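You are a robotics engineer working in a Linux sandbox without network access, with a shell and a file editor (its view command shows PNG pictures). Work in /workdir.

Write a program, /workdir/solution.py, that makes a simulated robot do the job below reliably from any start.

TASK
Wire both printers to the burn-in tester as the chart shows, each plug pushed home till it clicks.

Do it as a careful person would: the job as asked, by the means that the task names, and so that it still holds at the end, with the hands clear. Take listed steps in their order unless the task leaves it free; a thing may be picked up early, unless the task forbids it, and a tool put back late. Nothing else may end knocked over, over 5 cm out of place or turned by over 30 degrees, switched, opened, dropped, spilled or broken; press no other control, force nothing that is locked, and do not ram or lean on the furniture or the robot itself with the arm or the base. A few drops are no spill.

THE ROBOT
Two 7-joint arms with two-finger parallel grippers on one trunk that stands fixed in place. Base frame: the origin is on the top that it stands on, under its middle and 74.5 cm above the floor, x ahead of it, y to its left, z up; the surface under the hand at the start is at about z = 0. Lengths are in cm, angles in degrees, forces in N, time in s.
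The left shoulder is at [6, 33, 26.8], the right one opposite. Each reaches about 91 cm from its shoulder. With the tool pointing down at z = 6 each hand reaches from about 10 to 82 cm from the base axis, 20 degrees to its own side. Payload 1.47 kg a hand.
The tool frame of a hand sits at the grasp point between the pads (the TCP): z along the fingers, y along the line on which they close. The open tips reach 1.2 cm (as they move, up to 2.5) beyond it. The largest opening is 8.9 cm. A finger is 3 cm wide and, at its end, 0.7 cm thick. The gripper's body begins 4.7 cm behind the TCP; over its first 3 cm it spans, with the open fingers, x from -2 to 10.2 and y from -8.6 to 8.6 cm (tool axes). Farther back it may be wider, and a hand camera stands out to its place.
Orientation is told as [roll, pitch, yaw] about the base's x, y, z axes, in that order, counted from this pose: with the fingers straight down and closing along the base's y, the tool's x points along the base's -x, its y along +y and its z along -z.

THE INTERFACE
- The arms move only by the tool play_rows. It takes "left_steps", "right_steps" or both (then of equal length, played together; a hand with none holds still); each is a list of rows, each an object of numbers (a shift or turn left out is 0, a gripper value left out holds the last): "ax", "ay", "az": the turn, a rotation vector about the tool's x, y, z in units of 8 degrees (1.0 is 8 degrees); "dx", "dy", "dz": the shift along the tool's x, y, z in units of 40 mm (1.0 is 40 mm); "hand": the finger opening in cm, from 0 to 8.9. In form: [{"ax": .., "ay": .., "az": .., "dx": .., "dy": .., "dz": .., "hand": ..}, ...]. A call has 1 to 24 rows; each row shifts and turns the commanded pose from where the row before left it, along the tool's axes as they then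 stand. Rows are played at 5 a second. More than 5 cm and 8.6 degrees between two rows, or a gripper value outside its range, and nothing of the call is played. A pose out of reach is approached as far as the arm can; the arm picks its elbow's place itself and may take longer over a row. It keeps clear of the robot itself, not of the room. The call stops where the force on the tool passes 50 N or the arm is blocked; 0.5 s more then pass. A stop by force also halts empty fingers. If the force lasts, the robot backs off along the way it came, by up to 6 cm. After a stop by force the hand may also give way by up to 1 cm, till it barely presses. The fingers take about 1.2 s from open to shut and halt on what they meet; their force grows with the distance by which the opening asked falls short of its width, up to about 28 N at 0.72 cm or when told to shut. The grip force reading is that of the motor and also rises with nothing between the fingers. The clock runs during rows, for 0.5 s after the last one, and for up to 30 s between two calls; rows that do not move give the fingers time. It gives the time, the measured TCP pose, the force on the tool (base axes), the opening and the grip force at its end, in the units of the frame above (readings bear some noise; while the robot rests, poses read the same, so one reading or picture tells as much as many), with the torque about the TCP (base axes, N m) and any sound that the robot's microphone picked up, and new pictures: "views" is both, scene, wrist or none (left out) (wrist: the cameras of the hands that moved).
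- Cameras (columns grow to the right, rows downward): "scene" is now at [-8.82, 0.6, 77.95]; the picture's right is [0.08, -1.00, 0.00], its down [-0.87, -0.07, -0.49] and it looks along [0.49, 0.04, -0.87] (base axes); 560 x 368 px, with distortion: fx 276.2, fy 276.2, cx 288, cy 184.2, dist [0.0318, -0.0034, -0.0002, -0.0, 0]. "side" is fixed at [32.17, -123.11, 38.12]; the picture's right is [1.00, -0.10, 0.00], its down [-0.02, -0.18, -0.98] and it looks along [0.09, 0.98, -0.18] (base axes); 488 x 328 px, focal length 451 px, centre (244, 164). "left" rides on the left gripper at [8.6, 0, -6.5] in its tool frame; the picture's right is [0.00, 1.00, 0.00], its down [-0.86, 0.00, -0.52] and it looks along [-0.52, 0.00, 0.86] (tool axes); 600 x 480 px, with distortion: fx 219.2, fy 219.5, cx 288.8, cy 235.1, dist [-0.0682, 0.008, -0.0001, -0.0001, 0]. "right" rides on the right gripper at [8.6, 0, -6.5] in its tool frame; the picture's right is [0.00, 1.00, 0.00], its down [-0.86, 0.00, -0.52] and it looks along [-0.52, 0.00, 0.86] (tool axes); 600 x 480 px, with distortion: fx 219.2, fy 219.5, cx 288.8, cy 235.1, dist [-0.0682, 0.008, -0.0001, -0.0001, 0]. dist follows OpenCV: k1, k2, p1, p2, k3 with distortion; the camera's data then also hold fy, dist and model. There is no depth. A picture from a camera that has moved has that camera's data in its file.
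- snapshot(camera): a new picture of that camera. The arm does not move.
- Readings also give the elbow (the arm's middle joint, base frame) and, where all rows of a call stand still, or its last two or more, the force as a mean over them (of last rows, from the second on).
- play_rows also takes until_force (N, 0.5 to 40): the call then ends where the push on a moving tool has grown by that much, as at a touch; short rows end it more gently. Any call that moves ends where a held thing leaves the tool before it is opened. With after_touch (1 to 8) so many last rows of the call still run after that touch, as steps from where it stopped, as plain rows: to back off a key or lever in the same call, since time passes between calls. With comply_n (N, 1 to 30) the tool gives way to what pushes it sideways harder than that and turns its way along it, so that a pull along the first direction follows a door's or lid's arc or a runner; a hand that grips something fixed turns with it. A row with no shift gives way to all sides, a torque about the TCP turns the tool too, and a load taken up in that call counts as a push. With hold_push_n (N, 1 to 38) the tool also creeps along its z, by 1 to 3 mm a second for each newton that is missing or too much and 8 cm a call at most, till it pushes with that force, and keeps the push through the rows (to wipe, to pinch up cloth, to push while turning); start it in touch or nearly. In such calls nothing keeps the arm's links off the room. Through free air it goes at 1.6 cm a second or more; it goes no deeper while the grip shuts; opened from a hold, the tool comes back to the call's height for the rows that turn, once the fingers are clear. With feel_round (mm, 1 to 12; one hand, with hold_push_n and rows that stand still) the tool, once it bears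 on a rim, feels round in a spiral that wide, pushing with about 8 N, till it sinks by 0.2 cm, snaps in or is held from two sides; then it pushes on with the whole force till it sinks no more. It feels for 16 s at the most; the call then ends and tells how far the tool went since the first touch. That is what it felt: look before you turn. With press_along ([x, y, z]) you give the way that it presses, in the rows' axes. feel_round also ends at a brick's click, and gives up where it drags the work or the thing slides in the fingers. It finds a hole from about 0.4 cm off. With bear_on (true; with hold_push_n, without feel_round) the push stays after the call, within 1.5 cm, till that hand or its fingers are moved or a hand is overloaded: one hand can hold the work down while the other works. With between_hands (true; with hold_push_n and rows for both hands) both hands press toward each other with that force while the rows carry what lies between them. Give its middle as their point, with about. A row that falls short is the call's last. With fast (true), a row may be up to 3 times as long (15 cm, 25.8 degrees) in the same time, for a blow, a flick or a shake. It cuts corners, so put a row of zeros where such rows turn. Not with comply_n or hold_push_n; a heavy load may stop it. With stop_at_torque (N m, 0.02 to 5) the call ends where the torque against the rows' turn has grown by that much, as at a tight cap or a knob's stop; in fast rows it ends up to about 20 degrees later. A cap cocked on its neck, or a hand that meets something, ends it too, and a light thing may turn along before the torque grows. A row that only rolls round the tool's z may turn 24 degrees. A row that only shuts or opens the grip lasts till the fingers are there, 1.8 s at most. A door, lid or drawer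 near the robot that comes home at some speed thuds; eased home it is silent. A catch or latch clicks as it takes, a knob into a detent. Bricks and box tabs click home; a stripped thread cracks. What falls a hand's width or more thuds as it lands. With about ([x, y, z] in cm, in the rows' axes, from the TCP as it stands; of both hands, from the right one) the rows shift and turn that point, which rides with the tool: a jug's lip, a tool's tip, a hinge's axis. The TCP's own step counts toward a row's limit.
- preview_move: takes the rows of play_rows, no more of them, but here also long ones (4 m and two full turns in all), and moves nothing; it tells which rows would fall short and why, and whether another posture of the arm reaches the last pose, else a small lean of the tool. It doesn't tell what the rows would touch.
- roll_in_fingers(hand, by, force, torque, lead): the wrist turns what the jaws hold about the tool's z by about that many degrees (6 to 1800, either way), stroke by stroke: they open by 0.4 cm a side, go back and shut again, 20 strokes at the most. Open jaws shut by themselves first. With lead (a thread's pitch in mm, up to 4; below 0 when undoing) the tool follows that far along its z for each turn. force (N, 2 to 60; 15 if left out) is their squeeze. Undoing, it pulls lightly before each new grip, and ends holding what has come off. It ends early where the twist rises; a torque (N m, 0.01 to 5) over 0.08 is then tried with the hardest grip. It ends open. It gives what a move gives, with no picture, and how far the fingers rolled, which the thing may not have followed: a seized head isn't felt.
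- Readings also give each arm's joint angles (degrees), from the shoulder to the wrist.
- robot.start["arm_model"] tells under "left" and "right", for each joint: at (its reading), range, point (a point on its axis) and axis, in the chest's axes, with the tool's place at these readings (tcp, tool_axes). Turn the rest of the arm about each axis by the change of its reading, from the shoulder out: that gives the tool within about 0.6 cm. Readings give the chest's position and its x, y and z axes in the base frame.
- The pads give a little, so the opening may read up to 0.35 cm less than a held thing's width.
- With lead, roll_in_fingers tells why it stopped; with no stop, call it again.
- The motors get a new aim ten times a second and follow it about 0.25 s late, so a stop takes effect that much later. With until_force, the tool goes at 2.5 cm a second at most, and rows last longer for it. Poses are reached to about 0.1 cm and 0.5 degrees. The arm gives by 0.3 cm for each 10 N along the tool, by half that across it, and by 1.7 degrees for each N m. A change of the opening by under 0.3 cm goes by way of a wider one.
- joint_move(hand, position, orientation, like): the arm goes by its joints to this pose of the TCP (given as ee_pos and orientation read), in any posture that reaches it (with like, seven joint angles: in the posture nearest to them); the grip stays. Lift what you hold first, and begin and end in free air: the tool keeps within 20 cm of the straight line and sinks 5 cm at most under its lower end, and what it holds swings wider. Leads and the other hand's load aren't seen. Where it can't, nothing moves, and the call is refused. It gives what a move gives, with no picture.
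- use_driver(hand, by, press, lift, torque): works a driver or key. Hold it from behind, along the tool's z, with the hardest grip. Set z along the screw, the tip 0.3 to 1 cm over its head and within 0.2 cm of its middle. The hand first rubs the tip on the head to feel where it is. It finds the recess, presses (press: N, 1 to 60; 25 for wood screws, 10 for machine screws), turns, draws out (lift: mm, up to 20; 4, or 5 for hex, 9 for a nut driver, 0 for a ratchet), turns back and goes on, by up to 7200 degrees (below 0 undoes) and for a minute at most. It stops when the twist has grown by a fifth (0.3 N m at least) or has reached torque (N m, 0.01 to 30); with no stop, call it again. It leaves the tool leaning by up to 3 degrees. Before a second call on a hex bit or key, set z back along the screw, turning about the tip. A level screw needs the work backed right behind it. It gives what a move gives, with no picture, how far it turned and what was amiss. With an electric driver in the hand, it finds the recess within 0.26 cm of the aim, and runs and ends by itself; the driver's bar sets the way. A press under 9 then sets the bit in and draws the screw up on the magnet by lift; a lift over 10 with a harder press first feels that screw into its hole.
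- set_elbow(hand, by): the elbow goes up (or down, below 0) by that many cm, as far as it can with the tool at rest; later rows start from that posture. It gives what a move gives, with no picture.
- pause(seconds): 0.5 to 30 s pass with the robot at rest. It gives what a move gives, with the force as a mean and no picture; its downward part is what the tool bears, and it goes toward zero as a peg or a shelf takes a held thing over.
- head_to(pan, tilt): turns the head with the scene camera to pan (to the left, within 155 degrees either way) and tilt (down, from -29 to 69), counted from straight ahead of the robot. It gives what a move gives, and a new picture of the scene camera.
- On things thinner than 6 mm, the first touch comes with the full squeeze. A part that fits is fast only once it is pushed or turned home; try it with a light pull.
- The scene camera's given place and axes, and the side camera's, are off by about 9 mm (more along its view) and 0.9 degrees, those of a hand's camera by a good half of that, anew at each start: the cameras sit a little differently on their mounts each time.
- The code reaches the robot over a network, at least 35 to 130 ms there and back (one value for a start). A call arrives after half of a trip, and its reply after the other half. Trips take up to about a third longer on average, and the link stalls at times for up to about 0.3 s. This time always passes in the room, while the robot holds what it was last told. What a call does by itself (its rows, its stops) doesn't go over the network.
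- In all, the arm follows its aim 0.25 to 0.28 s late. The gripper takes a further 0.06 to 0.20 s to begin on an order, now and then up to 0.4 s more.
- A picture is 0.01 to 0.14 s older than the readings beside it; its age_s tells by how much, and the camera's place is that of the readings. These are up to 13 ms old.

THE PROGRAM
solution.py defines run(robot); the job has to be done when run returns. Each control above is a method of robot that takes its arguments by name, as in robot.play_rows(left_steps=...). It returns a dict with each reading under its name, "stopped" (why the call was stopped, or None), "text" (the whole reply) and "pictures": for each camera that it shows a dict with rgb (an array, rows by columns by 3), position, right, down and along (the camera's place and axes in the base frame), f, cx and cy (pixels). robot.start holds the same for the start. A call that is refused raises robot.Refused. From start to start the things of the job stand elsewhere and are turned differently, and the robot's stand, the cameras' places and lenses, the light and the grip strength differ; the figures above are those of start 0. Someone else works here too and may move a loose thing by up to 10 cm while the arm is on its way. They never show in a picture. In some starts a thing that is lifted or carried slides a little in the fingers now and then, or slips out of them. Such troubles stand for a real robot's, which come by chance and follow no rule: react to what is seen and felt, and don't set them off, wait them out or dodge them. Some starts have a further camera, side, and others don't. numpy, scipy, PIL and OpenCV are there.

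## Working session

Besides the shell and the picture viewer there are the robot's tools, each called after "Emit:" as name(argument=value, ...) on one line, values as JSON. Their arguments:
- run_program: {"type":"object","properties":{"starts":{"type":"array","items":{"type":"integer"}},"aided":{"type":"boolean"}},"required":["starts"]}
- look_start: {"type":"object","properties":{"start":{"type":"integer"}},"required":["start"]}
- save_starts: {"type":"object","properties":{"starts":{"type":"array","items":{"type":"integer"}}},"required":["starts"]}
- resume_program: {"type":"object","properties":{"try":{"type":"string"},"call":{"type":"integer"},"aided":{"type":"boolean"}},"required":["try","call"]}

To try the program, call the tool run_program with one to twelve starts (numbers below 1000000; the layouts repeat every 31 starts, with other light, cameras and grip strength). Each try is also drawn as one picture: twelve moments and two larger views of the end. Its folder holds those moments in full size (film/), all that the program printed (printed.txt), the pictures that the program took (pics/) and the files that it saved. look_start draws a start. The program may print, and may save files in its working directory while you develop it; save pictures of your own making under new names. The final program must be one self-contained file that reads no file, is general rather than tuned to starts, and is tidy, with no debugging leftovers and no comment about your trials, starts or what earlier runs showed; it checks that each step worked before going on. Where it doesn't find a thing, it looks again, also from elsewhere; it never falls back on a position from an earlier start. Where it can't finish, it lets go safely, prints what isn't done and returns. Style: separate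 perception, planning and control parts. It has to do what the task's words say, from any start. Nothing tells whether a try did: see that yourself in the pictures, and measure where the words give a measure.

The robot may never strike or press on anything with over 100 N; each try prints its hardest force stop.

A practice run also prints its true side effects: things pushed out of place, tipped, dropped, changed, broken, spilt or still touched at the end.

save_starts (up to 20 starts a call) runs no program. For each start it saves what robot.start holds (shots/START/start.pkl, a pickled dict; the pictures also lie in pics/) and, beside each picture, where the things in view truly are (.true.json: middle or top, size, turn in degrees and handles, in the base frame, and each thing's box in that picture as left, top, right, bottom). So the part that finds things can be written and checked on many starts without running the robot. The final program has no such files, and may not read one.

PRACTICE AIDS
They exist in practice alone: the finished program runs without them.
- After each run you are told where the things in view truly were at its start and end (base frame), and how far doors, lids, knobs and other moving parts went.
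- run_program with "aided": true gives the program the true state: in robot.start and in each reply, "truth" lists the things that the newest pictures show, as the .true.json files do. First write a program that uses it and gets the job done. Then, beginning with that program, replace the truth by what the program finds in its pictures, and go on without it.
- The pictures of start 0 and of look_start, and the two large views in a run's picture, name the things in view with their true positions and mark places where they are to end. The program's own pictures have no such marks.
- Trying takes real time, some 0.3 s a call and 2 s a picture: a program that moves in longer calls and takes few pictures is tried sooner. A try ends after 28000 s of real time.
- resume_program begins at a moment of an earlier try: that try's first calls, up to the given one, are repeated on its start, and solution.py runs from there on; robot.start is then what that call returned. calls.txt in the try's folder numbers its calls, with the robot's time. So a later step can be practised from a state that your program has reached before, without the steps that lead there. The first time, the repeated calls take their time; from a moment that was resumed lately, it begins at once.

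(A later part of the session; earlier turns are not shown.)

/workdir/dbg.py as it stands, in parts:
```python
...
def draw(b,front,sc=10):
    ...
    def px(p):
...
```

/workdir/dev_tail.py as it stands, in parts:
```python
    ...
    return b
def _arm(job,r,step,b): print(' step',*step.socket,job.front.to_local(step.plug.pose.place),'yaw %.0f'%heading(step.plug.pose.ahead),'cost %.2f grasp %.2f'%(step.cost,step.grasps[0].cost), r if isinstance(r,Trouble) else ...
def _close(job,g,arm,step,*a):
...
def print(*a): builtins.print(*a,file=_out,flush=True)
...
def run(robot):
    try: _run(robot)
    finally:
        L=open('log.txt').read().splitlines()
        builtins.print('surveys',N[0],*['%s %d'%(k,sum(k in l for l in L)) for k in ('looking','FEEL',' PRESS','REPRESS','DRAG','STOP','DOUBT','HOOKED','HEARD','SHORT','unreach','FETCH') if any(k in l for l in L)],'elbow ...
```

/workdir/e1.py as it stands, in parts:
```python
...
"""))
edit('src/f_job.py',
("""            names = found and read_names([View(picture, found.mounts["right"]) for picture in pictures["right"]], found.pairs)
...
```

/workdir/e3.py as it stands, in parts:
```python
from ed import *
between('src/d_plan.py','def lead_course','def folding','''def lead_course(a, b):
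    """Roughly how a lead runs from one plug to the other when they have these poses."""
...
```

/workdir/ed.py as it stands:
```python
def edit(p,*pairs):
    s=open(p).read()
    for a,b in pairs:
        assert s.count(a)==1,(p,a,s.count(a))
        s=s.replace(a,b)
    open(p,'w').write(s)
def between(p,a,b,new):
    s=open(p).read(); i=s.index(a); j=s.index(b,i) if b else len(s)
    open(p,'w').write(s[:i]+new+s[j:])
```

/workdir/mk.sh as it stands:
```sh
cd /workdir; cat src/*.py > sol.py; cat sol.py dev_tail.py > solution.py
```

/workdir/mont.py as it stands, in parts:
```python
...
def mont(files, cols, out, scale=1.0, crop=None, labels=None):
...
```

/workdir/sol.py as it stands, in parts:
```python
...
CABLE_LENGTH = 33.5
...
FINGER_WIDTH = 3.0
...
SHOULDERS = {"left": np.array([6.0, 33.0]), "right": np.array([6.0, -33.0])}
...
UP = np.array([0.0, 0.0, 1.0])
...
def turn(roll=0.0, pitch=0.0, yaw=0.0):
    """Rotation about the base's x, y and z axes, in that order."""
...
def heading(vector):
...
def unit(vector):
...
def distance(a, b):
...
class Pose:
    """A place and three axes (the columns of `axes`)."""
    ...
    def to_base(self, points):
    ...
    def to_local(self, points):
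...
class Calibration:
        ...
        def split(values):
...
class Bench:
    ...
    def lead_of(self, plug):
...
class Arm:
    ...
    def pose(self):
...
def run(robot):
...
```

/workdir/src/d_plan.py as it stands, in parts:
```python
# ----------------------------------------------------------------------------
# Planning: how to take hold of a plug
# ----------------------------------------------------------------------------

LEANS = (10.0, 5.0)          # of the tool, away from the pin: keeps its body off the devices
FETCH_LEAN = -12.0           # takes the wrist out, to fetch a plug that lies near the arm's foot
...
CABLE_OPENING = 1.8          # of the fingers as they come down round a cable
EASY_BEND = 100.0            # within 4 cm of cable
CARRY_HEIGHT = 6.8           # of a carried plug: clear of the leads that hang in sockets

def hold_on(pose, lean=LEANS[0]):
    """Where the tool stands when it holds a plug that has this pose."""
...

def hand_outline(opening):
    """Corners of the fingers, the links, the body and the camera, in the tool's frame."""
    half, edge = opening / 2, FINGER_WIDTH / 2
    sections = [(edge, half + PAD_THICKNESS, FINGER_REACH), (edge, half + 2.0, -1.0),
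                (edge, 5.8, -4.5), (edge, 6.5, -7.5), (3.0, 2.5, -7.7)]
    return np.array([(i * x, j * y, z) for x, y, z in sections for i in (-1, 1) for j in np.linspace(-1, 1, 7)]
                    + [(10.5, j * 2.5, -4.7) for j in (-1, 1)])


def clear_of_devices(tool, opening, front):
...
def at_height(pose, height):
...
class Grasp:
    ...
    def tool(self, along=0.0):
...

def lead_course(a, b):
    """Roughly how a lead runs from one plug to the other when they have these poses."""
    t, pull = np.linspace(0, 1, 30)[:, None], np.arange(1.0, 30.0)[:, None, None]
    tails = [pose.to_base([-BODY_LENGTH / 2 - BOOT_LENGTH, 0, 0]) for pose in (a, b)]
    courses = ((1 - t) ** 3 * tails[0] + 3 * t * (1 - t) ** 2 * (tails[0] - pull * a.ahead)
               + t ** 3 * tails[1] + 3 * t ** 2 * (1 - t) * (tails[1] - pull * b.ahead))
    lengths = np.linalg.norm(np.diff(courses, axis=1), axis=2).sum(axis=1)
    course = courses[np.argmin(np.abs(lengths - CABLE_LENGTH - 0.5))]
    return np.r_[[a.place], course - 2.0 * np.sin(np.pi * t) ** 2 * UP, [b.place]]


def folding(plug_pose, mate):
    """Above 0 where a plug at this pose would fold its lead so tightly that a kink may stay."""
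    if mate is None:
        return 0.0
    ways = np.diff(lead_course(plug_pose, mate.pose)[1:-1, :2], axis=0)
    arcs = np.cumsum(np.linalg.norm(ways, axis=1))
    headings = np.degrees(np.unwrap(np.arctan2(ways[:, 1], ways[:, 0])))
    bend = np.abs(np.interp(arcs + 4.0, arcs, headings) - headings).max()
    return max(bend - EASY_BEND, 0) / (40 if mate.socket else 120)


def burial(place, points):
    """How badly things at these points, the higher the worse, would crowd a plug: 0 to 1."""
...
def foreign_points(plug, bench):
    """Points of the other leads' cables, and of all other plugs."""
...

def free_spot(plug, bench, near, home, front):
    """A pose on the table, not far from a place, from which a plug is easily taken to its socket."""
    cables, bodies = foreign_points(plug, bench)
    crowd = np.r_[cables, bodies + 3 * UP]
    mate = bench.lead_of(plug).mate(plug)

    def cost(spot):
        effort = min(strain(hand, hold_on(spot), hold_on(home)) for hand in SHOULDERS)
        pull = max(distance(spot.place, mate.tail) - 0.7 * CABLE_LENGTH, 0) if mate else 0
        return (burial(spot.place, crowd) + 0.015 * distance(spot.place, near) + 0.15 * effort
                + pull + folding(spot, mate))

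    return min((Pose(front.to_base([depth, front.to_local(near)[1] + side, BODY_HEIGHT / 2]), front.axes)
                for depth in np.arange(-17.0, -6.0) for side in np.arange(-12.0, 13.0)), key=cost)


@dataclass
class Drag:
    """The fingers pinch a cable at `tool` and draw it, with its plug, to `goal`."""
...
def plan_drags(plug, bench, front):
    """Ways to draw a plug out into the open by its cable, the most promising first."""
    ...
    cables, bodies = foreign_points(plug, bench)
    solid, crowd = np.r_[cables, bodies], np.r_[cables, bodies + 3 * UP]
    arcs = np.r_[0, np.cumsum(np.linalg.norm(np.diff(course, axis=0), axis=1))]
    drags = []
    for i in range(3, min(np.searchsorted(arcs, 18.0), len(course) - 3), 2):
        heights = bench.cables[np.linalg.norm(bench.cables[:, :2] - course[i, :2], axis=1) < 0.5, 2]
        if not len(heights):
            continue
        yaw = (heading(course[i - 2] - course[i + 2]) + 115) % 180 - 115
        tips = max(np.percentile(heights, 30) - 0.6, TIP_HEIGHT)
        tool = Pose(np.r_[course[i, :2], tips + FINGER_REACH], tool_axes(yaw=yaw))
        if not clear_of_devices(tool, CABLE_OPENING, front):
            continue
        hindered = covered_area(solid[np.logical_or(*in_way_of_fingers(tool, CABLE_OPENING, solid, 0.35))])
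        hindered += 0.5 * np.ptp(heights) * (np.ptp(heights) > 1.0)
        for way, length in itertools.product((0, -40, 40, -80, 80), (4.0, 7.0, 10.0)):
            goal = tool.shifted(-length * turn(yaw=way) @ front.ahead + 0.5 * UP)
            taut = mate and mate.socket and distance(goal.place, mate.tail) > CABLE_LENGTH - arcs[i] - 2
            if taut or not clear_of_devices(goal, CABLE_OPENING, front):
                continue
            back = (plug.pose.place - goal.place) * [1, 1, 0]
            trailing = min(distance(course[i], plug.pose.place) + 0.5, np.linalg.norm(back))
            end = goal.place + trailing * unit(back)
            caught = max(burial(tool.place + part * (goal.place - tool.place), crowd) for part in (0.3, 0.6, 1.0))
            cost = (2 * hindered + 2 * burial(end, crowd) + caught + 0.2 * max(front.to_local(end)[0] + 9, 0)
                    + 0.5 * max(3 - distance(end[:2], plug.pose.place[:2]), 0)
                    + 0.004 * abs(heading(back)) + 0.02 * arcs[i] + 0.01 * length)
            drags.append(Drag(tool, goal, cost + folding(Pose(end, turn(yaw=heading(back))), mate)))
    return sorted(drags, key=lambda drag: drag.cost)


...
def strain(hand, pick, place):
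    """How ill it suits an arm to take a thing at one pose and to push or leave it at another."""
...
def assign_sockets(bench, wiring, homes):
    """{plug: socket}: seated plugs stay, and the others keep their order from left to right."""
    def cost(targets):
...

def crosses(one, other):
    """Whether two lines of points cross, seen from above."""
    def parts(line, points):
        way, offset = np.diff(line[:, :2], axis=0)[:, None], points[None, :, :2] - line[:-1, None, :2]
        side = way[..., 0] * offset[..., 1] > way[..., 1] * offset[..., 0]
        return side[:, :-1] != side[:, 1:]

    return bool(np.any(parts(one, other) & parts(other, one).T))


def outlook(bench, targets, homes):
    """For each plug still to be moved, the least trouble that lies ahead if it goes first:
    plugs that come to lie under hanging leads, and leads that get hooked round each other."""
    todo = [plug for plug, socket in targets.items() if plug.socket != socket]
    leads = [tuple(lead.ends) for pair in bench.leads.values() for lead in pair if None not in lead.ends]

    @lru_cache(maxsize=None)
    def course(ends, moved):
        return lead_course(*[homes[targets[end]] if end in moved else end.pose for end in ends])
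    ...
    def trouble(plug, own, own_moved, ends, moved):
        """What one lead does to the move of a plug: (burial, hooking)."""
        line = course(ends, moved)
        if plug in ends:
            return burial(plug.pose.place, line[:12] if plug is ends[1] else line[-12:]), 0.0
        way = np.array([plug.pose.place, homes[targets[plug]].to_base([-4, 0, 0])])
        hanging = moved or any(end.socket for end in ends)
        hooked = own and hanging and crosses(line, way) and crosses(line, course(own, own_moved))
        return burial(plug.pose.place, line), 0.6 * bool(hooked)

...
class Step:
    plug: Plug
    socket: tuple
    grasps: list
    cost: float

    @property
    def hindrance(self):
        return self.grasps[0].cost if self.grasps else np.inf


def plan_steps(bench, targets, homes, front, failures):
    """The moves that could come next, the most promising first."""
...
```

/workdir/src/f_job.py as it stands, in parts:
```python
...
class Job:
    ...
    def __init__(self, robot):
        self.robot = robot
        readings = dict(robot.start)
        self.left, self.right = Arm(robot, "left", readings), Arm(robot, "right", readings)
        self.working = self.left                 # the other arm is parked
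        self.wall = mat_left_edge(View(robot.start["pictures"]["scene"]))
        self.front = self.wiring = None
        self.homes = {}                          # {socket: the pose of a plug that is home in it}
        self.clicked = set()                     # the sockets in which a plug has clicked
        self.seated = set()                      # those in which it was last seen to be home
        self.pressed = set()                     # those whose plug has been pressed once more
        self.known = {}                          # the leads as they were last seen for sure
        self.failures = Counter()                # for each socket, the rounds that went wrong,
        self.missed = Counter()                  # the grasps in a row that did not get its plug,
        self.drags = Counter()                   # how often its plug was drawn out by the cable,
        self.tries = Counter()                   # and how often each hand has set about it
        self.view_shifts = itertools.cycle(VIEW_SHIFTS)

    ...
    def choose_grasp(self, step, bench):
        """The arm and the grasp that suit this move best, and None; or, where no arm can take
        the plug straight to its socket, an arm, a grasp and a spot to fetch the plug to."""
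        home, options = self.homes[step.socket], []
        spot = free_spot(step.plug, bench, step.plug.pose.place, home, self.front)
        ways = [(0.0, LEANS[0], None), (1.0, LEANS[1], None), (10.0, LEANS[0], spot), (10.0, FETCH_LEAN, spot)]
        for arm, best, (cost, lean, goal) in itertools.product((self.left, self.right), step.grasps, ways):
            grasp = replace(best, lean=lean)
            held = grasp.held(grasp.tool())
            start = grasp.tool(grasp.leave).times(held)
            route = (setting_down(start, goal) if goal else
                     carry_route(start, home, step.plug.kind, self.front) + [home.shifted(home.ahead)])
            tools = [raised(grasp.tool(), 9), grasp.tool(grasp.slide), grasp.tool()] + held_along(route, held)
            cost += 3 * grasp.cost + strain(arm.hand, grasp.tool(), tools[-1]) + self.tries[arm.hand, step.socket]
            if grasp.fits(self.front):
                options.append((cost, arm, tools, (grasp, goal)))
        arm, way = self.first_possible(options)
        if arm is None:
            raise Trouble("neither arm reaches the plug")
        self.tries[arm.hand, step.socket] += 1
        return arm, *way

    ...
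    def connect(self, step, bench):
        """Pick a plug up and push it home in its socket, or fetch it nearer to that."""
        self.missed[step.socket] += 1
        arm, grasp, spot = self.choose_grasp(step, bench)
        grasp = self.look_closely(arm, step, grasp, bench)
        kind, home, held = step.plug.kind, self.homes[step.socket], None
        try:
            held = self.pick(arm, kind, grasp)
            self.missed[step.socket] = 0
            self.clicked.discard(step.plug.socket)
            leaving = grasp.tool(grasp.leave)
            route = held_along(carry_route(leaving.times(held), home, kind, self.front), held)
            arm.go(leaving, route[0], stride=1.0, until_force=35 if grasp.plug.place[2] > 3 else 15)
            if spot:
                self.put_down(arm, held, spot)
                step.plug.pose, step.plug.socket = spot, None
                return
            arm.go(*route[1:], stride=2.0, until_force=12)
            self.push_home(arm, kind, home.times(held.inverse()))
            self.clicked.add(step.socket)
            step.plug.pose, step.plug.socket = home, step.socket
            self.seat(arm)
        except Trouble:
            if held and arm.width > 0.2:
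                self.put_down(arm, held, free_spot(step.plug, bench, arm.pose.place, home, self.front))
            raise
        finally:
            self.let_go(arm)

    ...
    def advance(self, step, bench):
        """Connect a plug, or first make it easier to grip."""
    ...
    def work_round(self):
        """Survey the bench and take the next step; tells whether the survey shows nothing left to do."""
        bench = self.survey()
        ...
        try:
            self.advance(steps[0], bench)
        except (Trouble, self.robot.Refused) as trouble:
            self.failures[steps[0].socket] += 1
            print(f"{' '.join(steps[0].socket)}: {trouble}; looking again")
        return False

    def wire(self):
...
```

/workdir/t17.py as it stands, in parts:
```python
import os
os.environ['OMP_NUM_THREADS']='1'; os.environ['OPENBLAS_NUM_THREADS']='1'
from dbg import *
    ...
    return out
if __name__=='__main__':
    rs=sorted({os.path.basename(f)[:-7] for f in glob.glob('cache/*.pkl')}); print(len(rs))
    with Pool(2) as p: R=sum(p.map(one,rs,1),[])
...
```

```bash
cd /workdir && cat > e4.py <<'EOF'
from ed import *
edit('src/d_plan.py',
("EASY_BEND = 100.0            # within 4 cm of cable\n","BEND_RADIUS = 2.2            # a cable that is bent more tightly may keep a kink\n"),
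("""    headings = np.degrees(np.unwrap(np.arctan2(ways[:, 1], ways[:, 0])))
    bend = np.abs(np.interp(arcs + 4.0, arcs, headings) - headings).max()
    return max(bend - EASY_BEND, 0) / (40 if mate.socket else 120)
""","""    headings = np.unwrap(np.arctan2(ways[:, 1], ways[:, 0]))
    curvature = np.abs(np.interp(arcs + 4.0, arcs, headings) - headings).max() / 4.0
    return max(curvature * BEND_RADIUS - 1, 0) * (2.0 if mate.socket else 0.7)


def cable_needed(place, way, end):
    \"\"\"The length of cable that leaves a place in one direction, turns gently and runs to an end.\"\"\"
    angle = np.arccos(np.clip(unit(way) @ unit(end - place), -1, 1))
    return distance(place, end) + BEND_RADIUS * (angle - np.sin(angle))
"""),
('''def free_spot(plug, bench, near, home, front):
    """A pose on the table, not far from a place, from which a plug is easily taken to its socket."""
    cables, bodies = foreign_points(plug, bench)
    crowd = np.r_[cables, bodies + 3 * UP]
''','''def free_spot(plug, bench, near, home, front, coming=()):
    """A pose on the table, not far from a place, from which a plug is easily taken to its socket.
    `coming` lists the courses of leads that are yet to be hung."""
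    cables, bodies = foreign_points(plug, bench)
    crowd = np.concatenate([cables, bodies + 3 * UP, *coming])
'''),
("""            taut = mate and mate.socket and distance(goal.place, mate.tail) > CABLE_LENGTH - arcs[i] - 2
            if taut or not clear_of_devices(goal, CABLE_OPENING, front):
                continue
""","""            edge = at_height(goal, tips).place + FINGER_WIDTH / 2 * onward
            needed = cable_needed(edge, onward, mate.tail) if mate and mate.socket else 0.0
            lack = max(needed + arcs[i] + FINGER_WIDTH - CABLE_LENGTH, 0)
            if lack > 5.0 or not clear_of_devices(goal, CABLE_OPENING, front):
                continue
"""),
("""        yaw = (heading(course[i - 2] - course[i + 2]) + 115) % 180 - 115
""","""        onward = unit(course[i + 2] - course[i - 2])
        yaw = (heading(onward) + 115) % 180 - 115
"""),
("""                    + 0.004 * abs(heading(back)) + 0.02 * arcs[i] + 0.01 * length)
            drags.append(Drag(tool, goal, cost + folding(Pose(end, turn(yaw=heading(back))), mate)))""",
"""                    + 0.004 * abs(heading(back)) + 0.02 * arcs[i] + 0.01 * length + 0.5 * lack)
            drags.append(Drag(tool, goal, cost))"""),
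("""    grasps: list
    cost: float

""","""    grasps: list
    cost: float
    aside: Pose = None       # where the plug goes for now, if not into its socket

"""))
open('src/d_plan.py','a').write('''
def plan_asides(steps, bench, targets, homes, front):
    """Moves that take plugs out of the way which the first step would bury under its lead."""
    first, asides = steps[0], []
    mate = bench.lead_of(first.plug).mate(first.plug)
    if mate is None:
        return asides
    course = lead_course(homes[first.socket], mate.pose)
    for step in steps[1:]:
        plug = step.plug
        if plug is not mate and not plug.socket and step.hindrance < 0.6 and burial(plug.pose.place, course) > 0.6:
            coming = [lead_course(*[homes[targets[end]] for end in lead.ends])
                      for leads in bench.leads.values() for lead in leads
                      if None not in lead.ends and plug not in lead.ends]
            spot = free_spot(plug, bench, plug.pose.place, homes[step.socket], front, [course] + coming)
            asides.append(replace(step, aside=spot))
    return asides

''')
edit('src/f_job.py',
("""        self.known = {} ""","""        self.set_aside = set()                   # those whose plug has been put out of the way once
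        self.known = {} """),
("""        \"\"\"The arm and the grasp that suit this move best, and None; or, where no arm can take
        the plug straight to its socket, an arm, a grasp and a spot to fetch the plug to.\"\"\"
""","""        \"\"\"The arm and the grasp that suit this move best, and None; or, where the plug is to be set
        aside or no arm can take it straight to its socket, an arm, a grasp and a spot to put it on.\"\"\"
"""),
("""        spot = free_spot(step.plug, bench, step.plug.pose.place, home, self.front)
        ways = [(0.0, LEANS[0], None), (1.0, LEANS[1], None), (10.0, LEANS[0], spot), (10.0, FETCH_LEAN, spot)]
""","""        spot = step.aside or free_spot(step.plug, bench, step.plug.pose.place, home, self.front)
        ways = [] if step.aside else [(0.0, LEANS[0], None), (1.0, LEANS[1], None)]
        ways += [(10.0, LEANS[0], spot), (10.0, FETCH_LEAN, spot)]
"""),
("""socket, or fetch it nearer to that.""","""socket, or put it on a better spot."""),
("""        try:
            self.advance(steps[0], bench)
        except (Trouble, self.robot.Refused) as trouble:
            self.failures[steps[0].socket] += 1
            print(f"{' '.join(steps[0].socket)}: {trouble}; looking again")
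""","""        asides = plan_asides(steps, bench, targets, self.homes, self.front)
        step = next((step for step in asides if step.socket not in self.set_aside), steps[0])
        if step.aside:
            self.set_aside.add(step.socket)
        try:
            self.advance(step, bench)
        except (Trouble, self.robot.Refused) as trouble:
            self.failures[step.socket] += 1
            print(f"{' '.join(step.socket)}: {trouble}; looking again")
"""))
edit('dev_tail.py',("'FETCH' if r[2] else ''","('ASIDE %s'%job.front.to_local(r[2].place) if step.aside else 'FETCH') if r[2] else ''"),("'unreach','FETCH')","'unreach','FETCH','ASIDE')"))
EOF
python e4.py; sh mk.sh; cat > t18.py <<'EOF'
import os
os.environ['OMP_NUM_THREADS']='1'; os.environ['OPENBLAS_NUM_THREADS']='1'
from dbg import *
from multiprocessing import Pool
import time
def one(f):
    D,b=pickle.load(open(f,'rb')); F=D['front']; T=assign_sockets(b,D['wiring'],D['homes']); t=time.time()
    S=plan_steps(b,T,D['homes'],F,Counter())
    if not S: return
    A=plan_asides(S,b,T,D['homes'],F)
    im=draw(b,F,7); px=lambda p:(lambda l:np.stack([(48-l[...,1])*7,(7-l[...,0])*7],-1).astype(np.int32))(F.to_local(p))
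    if A:
        a=A[0]; m=b.lead_of(S[0].plug).mate(S[0].plug)
        cv2.polylines(im,[px(lead_course(D['homes'][S[0].socket],m.pose))],False,(200,200,200),1)
        cv2.polylines(im,[px(lead_course(a.aside,b.lead_of(a.plug).mate(a.plug).pose))],False,(0,255,0),1)
        cv2.arrowedLine(im,tuple(map(int,px(a.plug.pose.place))),tuple(map(int,px(a.aside.place))),(255,0,255),1)
    elif S[0].hindrance>1:
        d=plan_drags(S[0].plug,b,F)
        if d: cv2.arrowedLine(im,tuple(map(int,px(d[0].tool.place))),tuple(map(int,px(d[0].goal.place))),(255,255,255),2)
    else: return
    im=np.ascontiguousarray(im[30:260,70:630]); cv2.putText(im,f[6:-4]+' %.1fs'%(time.time()-t),(5,222),0,.6,(255,255,255),1)
    return bool(A),im
if __name__=='__main__':
    with Pool(2) as p: R=[r for r in p.map(one,sorted(glob.glob('cache/*.pkl')),1) if r]
    mont([im for a,im in R if a],3,'v/a.png',scale=.8); mont([im for a,im in R if not a],3,'v/b.png',scale=.8)
EOF
time python t18.py
```

```text
Still running in the background as job /tmp/bash_jobs.1000/1581aaca6b8c (pid 6482).
```

View /workdir/v/a.png

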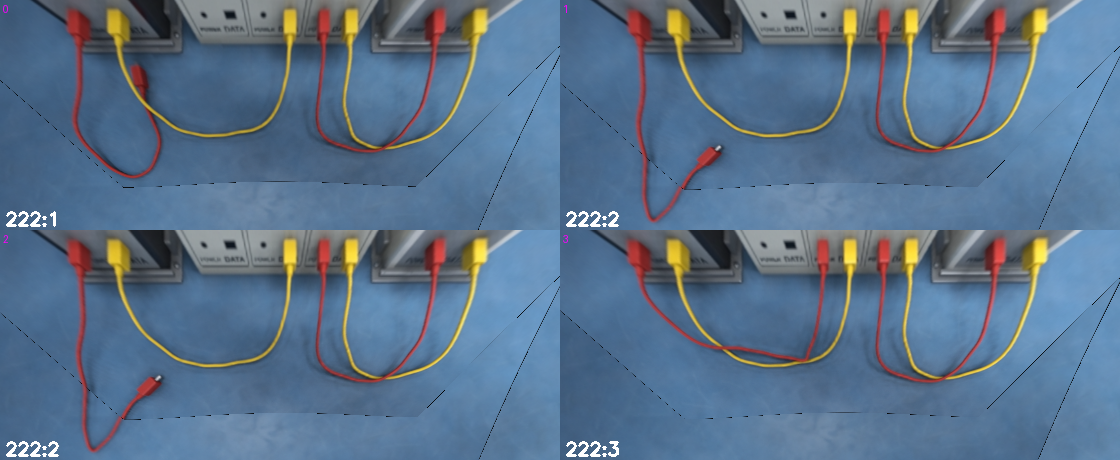

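View /workdir/v/b.png

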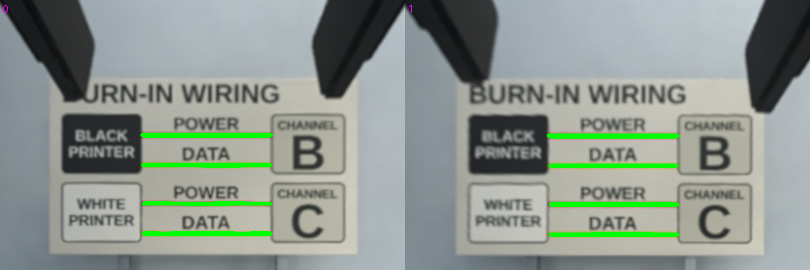

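```bash
cd /workdir && ps aux --sort=-%cpu | head -6 | cut -c1-200; cat /tmp/bash_jobs.1000/1581aaca6b8c/std*; cat > t19.py <<'EOF'
from dbg import *
import time,cProfile,pstats
D,b=pickle.load(open('cache/023_start222_01.pkl','rb')); F=D['front']; T=assign_sockets(b,D['wiring'],D['homes'])
cProfile.run('S=plan_steps(b,T,D["homes"],F,Counter())','/tmp/p'); pstats.Stats('/tmp/p').sort_stats('cumtime').print_stats(12)
EOF
timeout 200 python t19.py | cut -c1-150
```

```text
USER       PID %CPU %MEM    VSZ   RSS TTY      STAT START   TIME COMMAND
root         1  0.4  0.3  66228 13940 ?        S<Ll Dec22   1:56 /process_api --firecracker-init --addr 0.0.0.0:2024 --max-ws-buffer-size 32768 --block-local-connections --log-vsock-port 5002 --contro
root      4975  0.3  0.0      0     0 ?        I    00:02   0:27 [kdamond.0]
Wed Dec 23 02:11:45 2026    /tmp/p

         2142238 function calls (2140537 primitive calls) in 3.452 seconds

   Ordered by: cumulative time
   List reduced from 150 to 12 due to restriction <12>

   ncalls  tottime  percall  cumtime  percall filename:lineno(function)
        1    0.000    0.000    3.465    3.465 {built-in method builtins.exec}
        1    0.000    0.000    3.465    3.465 <string>:1(<module>)
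        1    0.000    0.000    3.465    3.465 /workdir/sol.py:1153(plan_steps)
        8    0.025    0.003    3.397    0.425 /workdir/sol.py:868(plan_grasps)
     5988    0.078    0.000    1.986    0.000 /workdir/sol.py:812(tool)
     1320    0.006    0.000    1.890    0.001 /workdir/sol.py:817(fits)
     1328    0.002    0.000    1.883    0.001 {built-in method builtins.all}
     4698    0.009    0.000    1.882    0.000 /workdir/sol.py:818(<genexpr>)
     9366    0.385    0.000    1.782    0.000 /workdir/sol.py:778(hand_outline)
      870    0.047    0.000    1.467    0.002 /workdir/sol.py:840(grasp_cost)
     3480    0.002    0.000    0.829    0.000 /workdir/sol.py:845(<genexpr>)
```

```bash
cd /workdir; cat /tmp/bash_jobs.1000/1581aaca6b8c/std*; ls -la v/a.png v/b.png
```

```text
real	27m20.103s
user	53m42.801s
sys	0m0.688s
-rw-r--r-- 1 agent agent 339021 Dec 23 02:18 v/a.png
-rw-r--r-- 1 agent agent 525084 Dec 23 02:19 v/b.png
```

View /workdir/v/a.png

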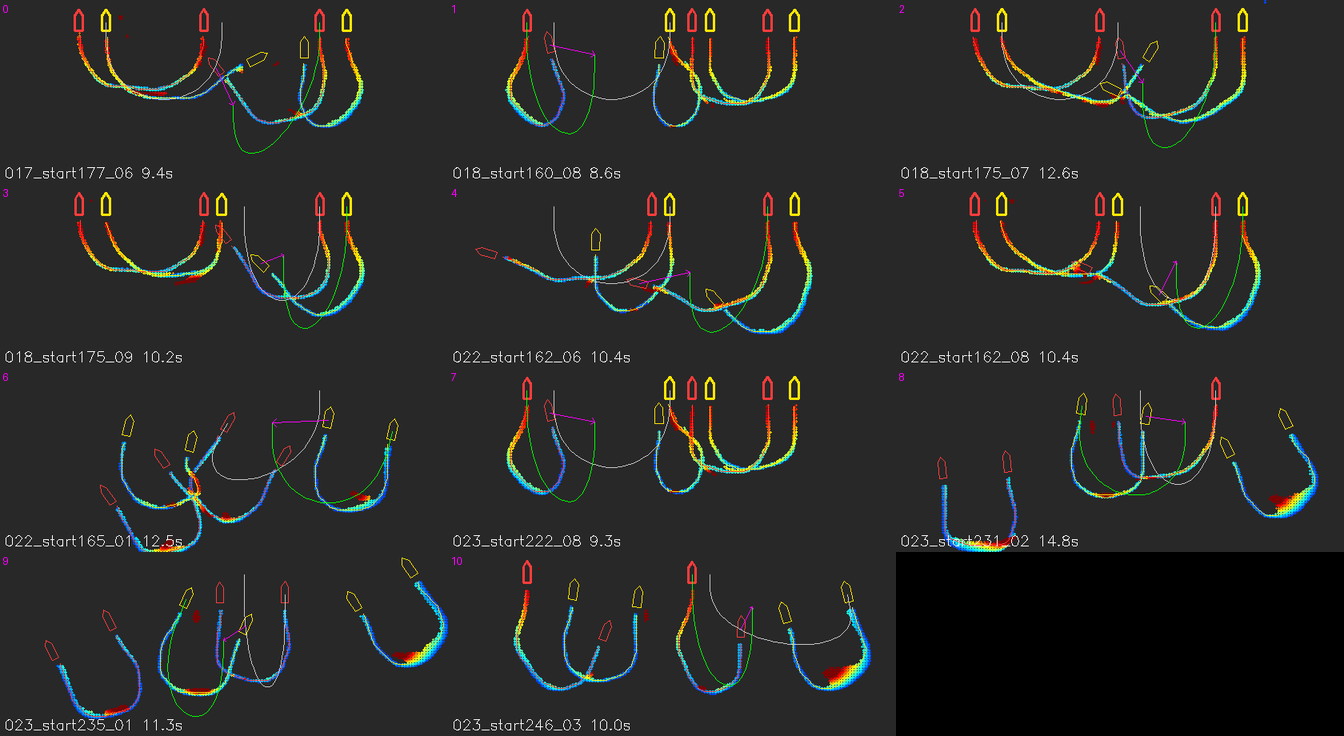

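View /workdir/v/b.png

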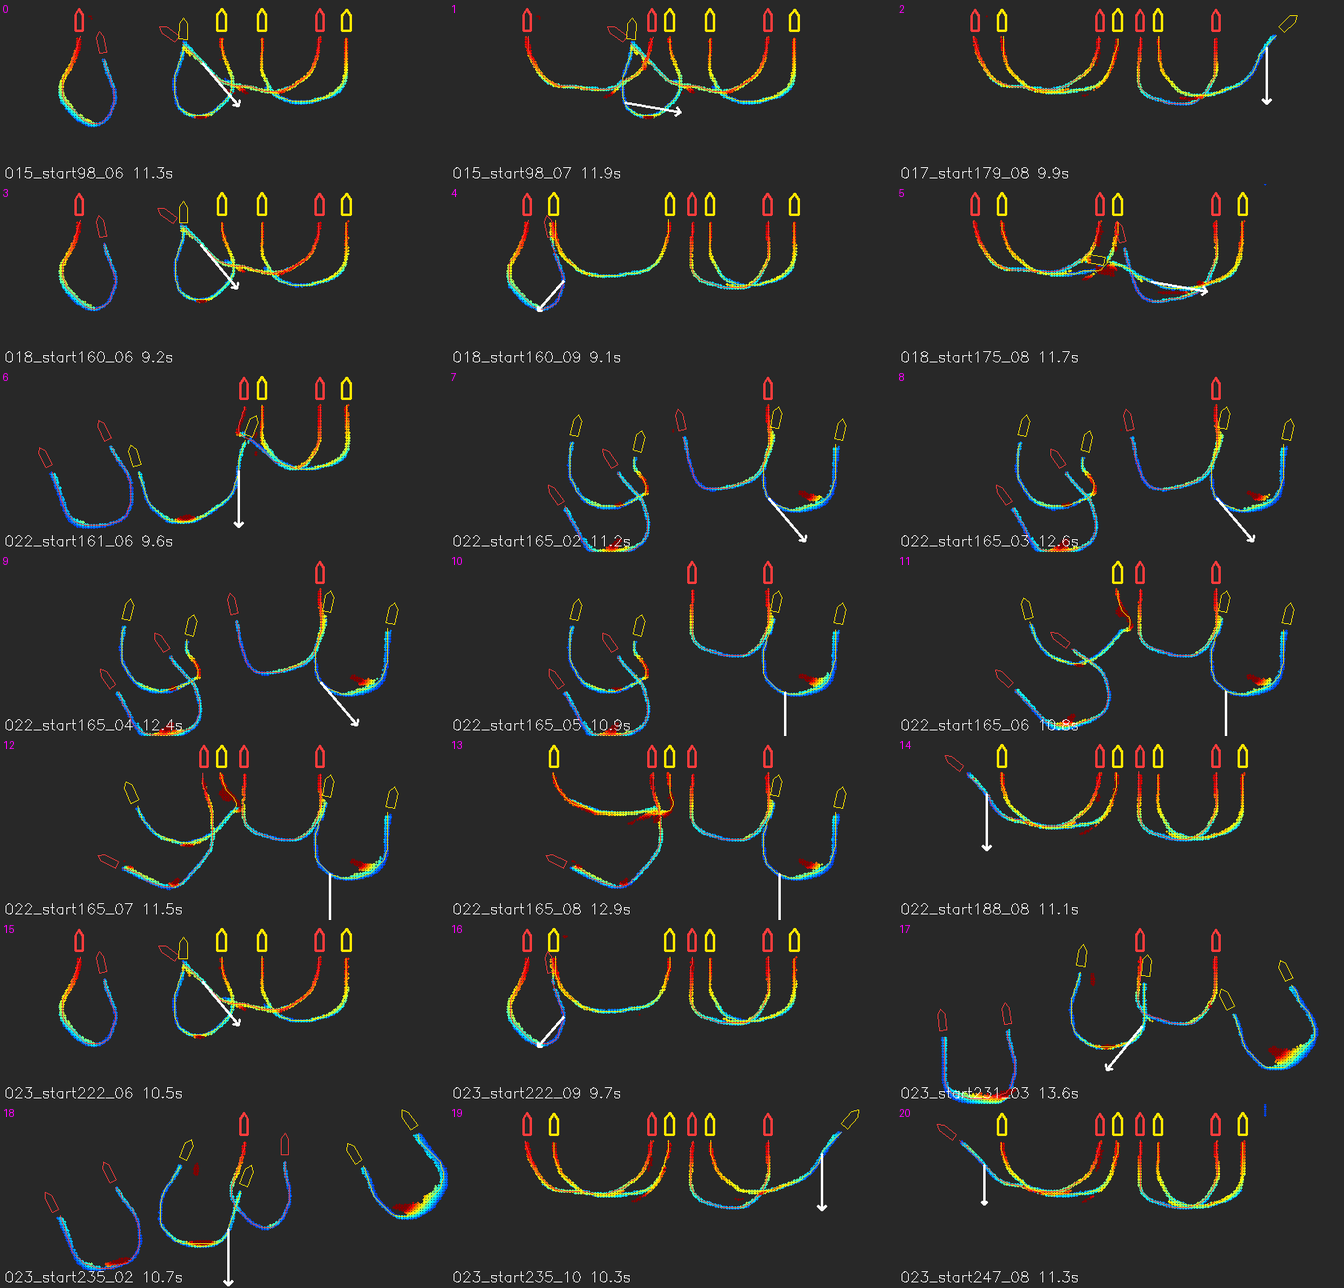

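```bash
cd /workdir && cat > e5.py <<'EOF'
from ed import *
s=open('src/d_plan.py').read()
i=s.index('def crosses'); j=s.index('def outlook'); block=s[i:j]; s=s[:i]+s[j:]
hooks='''def hooks(line, course, place, home):
    """Whether a lead that runs under another's line would wind round it as its plug goes from a place to its home."""
    return crosses(line, course) and crosses(line, np.array([place, home.to_base([-4, 0, 0])]))


'''
s=s.replace('def folding(',block+hooks+'def folding(',1)
open('src/d_plan.py','w').write(s)
between('src/d_plan.py','def folding(','    arcs = np.cumsum(np.linalg.norm(ways','''def folding(course):
    """Above 0 where a lead is folded so tightly that a kink may stay."""
    ways = np.diff(course[1:-1, :2], axis=0)
''')
between('src/d_plan.py','    def cost(spot):','    return min((Pose(front.to_base([depth','''    def cost(spot):
        effort = min(strain(hand, hold_on(spot), hold_on(home)) for hand in SHOULDERS)
        total = burial(spot.place, crowd) + 0.015 * distance(spot.place, near) + 0.15 * effort
        if mate:
            course = lead_course(spot, mate.pose)
            total += (max(distance(spot.place, mate.tail) - 0.7 * CABLE_LENGTH, 0) + folding(course)
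                      + 0.6 * sum(hooks(line, course, spot.place, home) for line in coming))
        return total

''')
edit('src/d_plan.py',
("(curvature * BEND_RADIUS - 1, 0) * (2.0 if mate.socket else 0.7)","(curvature * BEND_RADIUS - 1, 0)"),
("def hand_outline","@lru_cache(maxsize=64)\ndef hand_outline"),
("""            drags.append(Drag(tool, goal, cost))""","""            if mate and mate.socket:
                cost += 2 * folding(lead_course(Pose(end, turn(yaw=heading(back))), mate.pose))
            drags.append(Drag(tool, goal, cost))"""),
("""        way = np.array([plug.pose.place, homes[targets[plug]].to_base([-4, 0, 0])])
""",""),
("crosses(line, way) and crosses(line, course(own, own_moved))","hooks(line, course(own, own_moved), plug.pose.place, homes[targets[plug]])"),
("""# ----------------------------------------------------------------------------
# Planning: what suits an arm""","""# ----------------------------------------------------------------------------
# Planning: what suits an arm"""),
("def lead_course(a, b):","""# ----------------------------------------------------------------------------
# Planning: how the leads run, and where a plug lies free
# ----------------------------------------------------------------------------

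def lead_course(a, b):"""))
EOF
python e5.py; sh mk.sh; awk 'length>120{print FILENAME":"FNR": "length}' src/*.py; sed -i "s#sorted(glob.glob('cache/\*.pkl'))#['cache/'+a+'.pkl' for a in sys.argv[1:]]#; s/^import time/import time,sys/" t18.py; time python t18.py 017_start177_06 018_start160_08 018_start175_07 018_start175_09 022_start162_06 022_start162_08 022_start165_01 023_start222_08 023_start231_02 023_start235_01 023_start246_03 018_start160_09 015_start98_07 023_start222_06
```

```text
real	1m17.538s
user	2m31.266s
sys	0m0.193s
```

View /workdir/v/a.png

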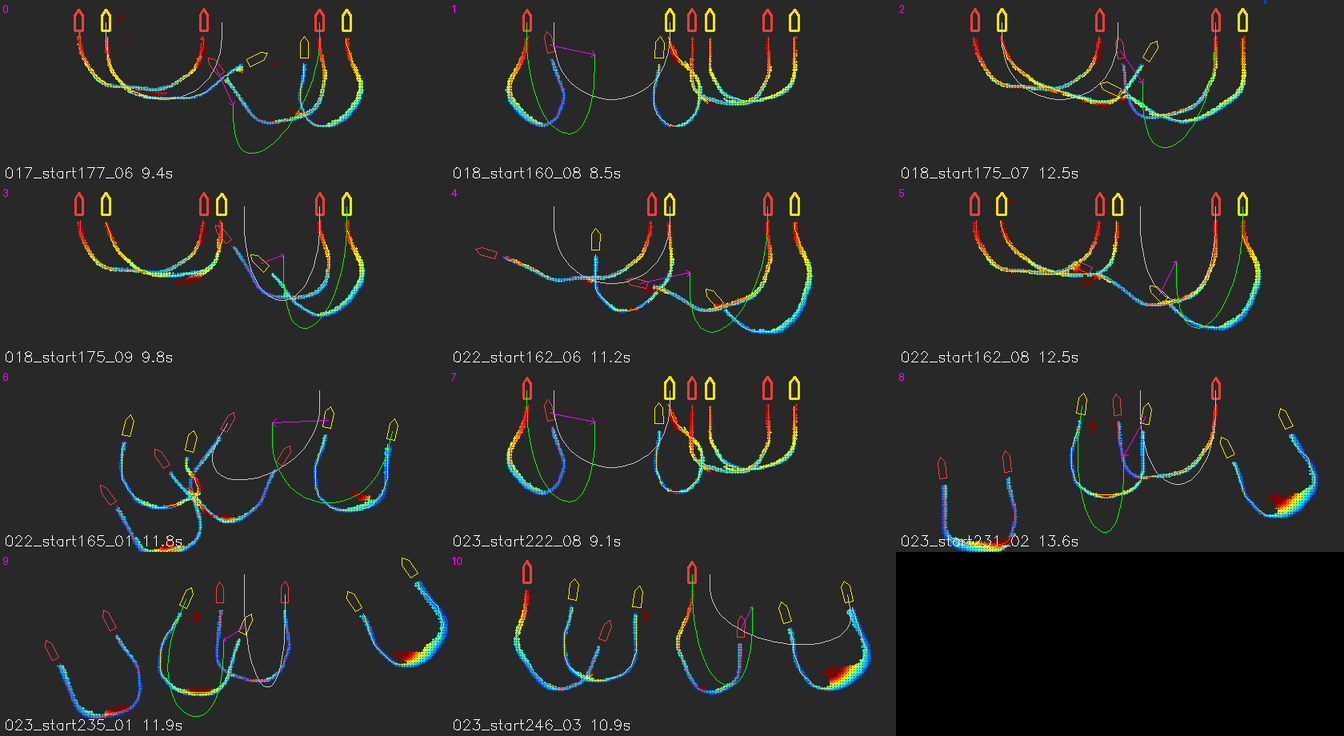

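```bash
cd /workdir && cat > e6.py <<'EOF'
from ed import *
edit('src/d_plan.py',
("""        total = burial(spot.place, crowd) + 0.015 * distance(spot.place, near) + 0.15 * effort
""","""        on_cable = np.any((np.abs(spot.to_local(cables)[:, :2]) < [2.6, 1.8]).all(axis=1))
        total = burial(spot.place, crowd) + 0.5 * on_cable + 0.015 * distance(spot.place, near) + 0.15 * effort
"""))
EOF
python e6.py; sh mk.sh; awk 'length>120{print FILENAME":"FNR": "length}' src/*.py; python - <<'EOF'
from dbg import *
for a in '017_start177_06 018_start160_08 018_start175_07 018_start175_09 022_start162_06 022_start165_01 023_start231_02 023_start235_01 023_start246_03'.split():
    D,b=pickle.load(open(f'cache/{a}.pkl','rb')); F=D['front']; T=assign_sockets(b,D['wiring'],D['homes'])
    S=plan_steps(b,T,D['homes'],F,Counter())
    print(a,[(x.socket,F.to_local(x.plug.pose.place)[:2],F.to_local(x.aside.place)[:2]) for x in plan_asides(S,b,T,D['homes'],F)])
EOF
```

```text
017_start177_06 [(('C', 'power'), array([-9.43, -0.68]), array([-16.  ,  -3.68]))]
018_start160_08 [(('B', 'power'), array([-5.33, 19.82]), array([-7.  , 11.82]))]
018_start175_07 [(('C', 'power'), array([-6.33, -2.07]), array([-13.  ,  -8.07]))]
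018_start175_09 [(('C', 'data'), array([-11.53,  -8.58]), array([-10.  , -12.58]))]
022_start162_06 [(('C', 'power'), array([-15.01,   3.79]), array([-13.  ,  -5.21]))]
022_start165_01 [(('C', 'data'), array([ -6.6, -20.6]), array([ -7. , -10.6]))]
023_start231_02 [(('B', 'data'), array([-5.91, -6.65]), array([-14.  ,   0.35]))]
023_start235_01 [(('B', 'data'), array([-10.53,  -5.88]), array([-16.  ,   2.12]))]
023_start246_03 [(('white', 'power'), array([-11.06, -14.34]), array([ -7.  , -16.34]))]
```

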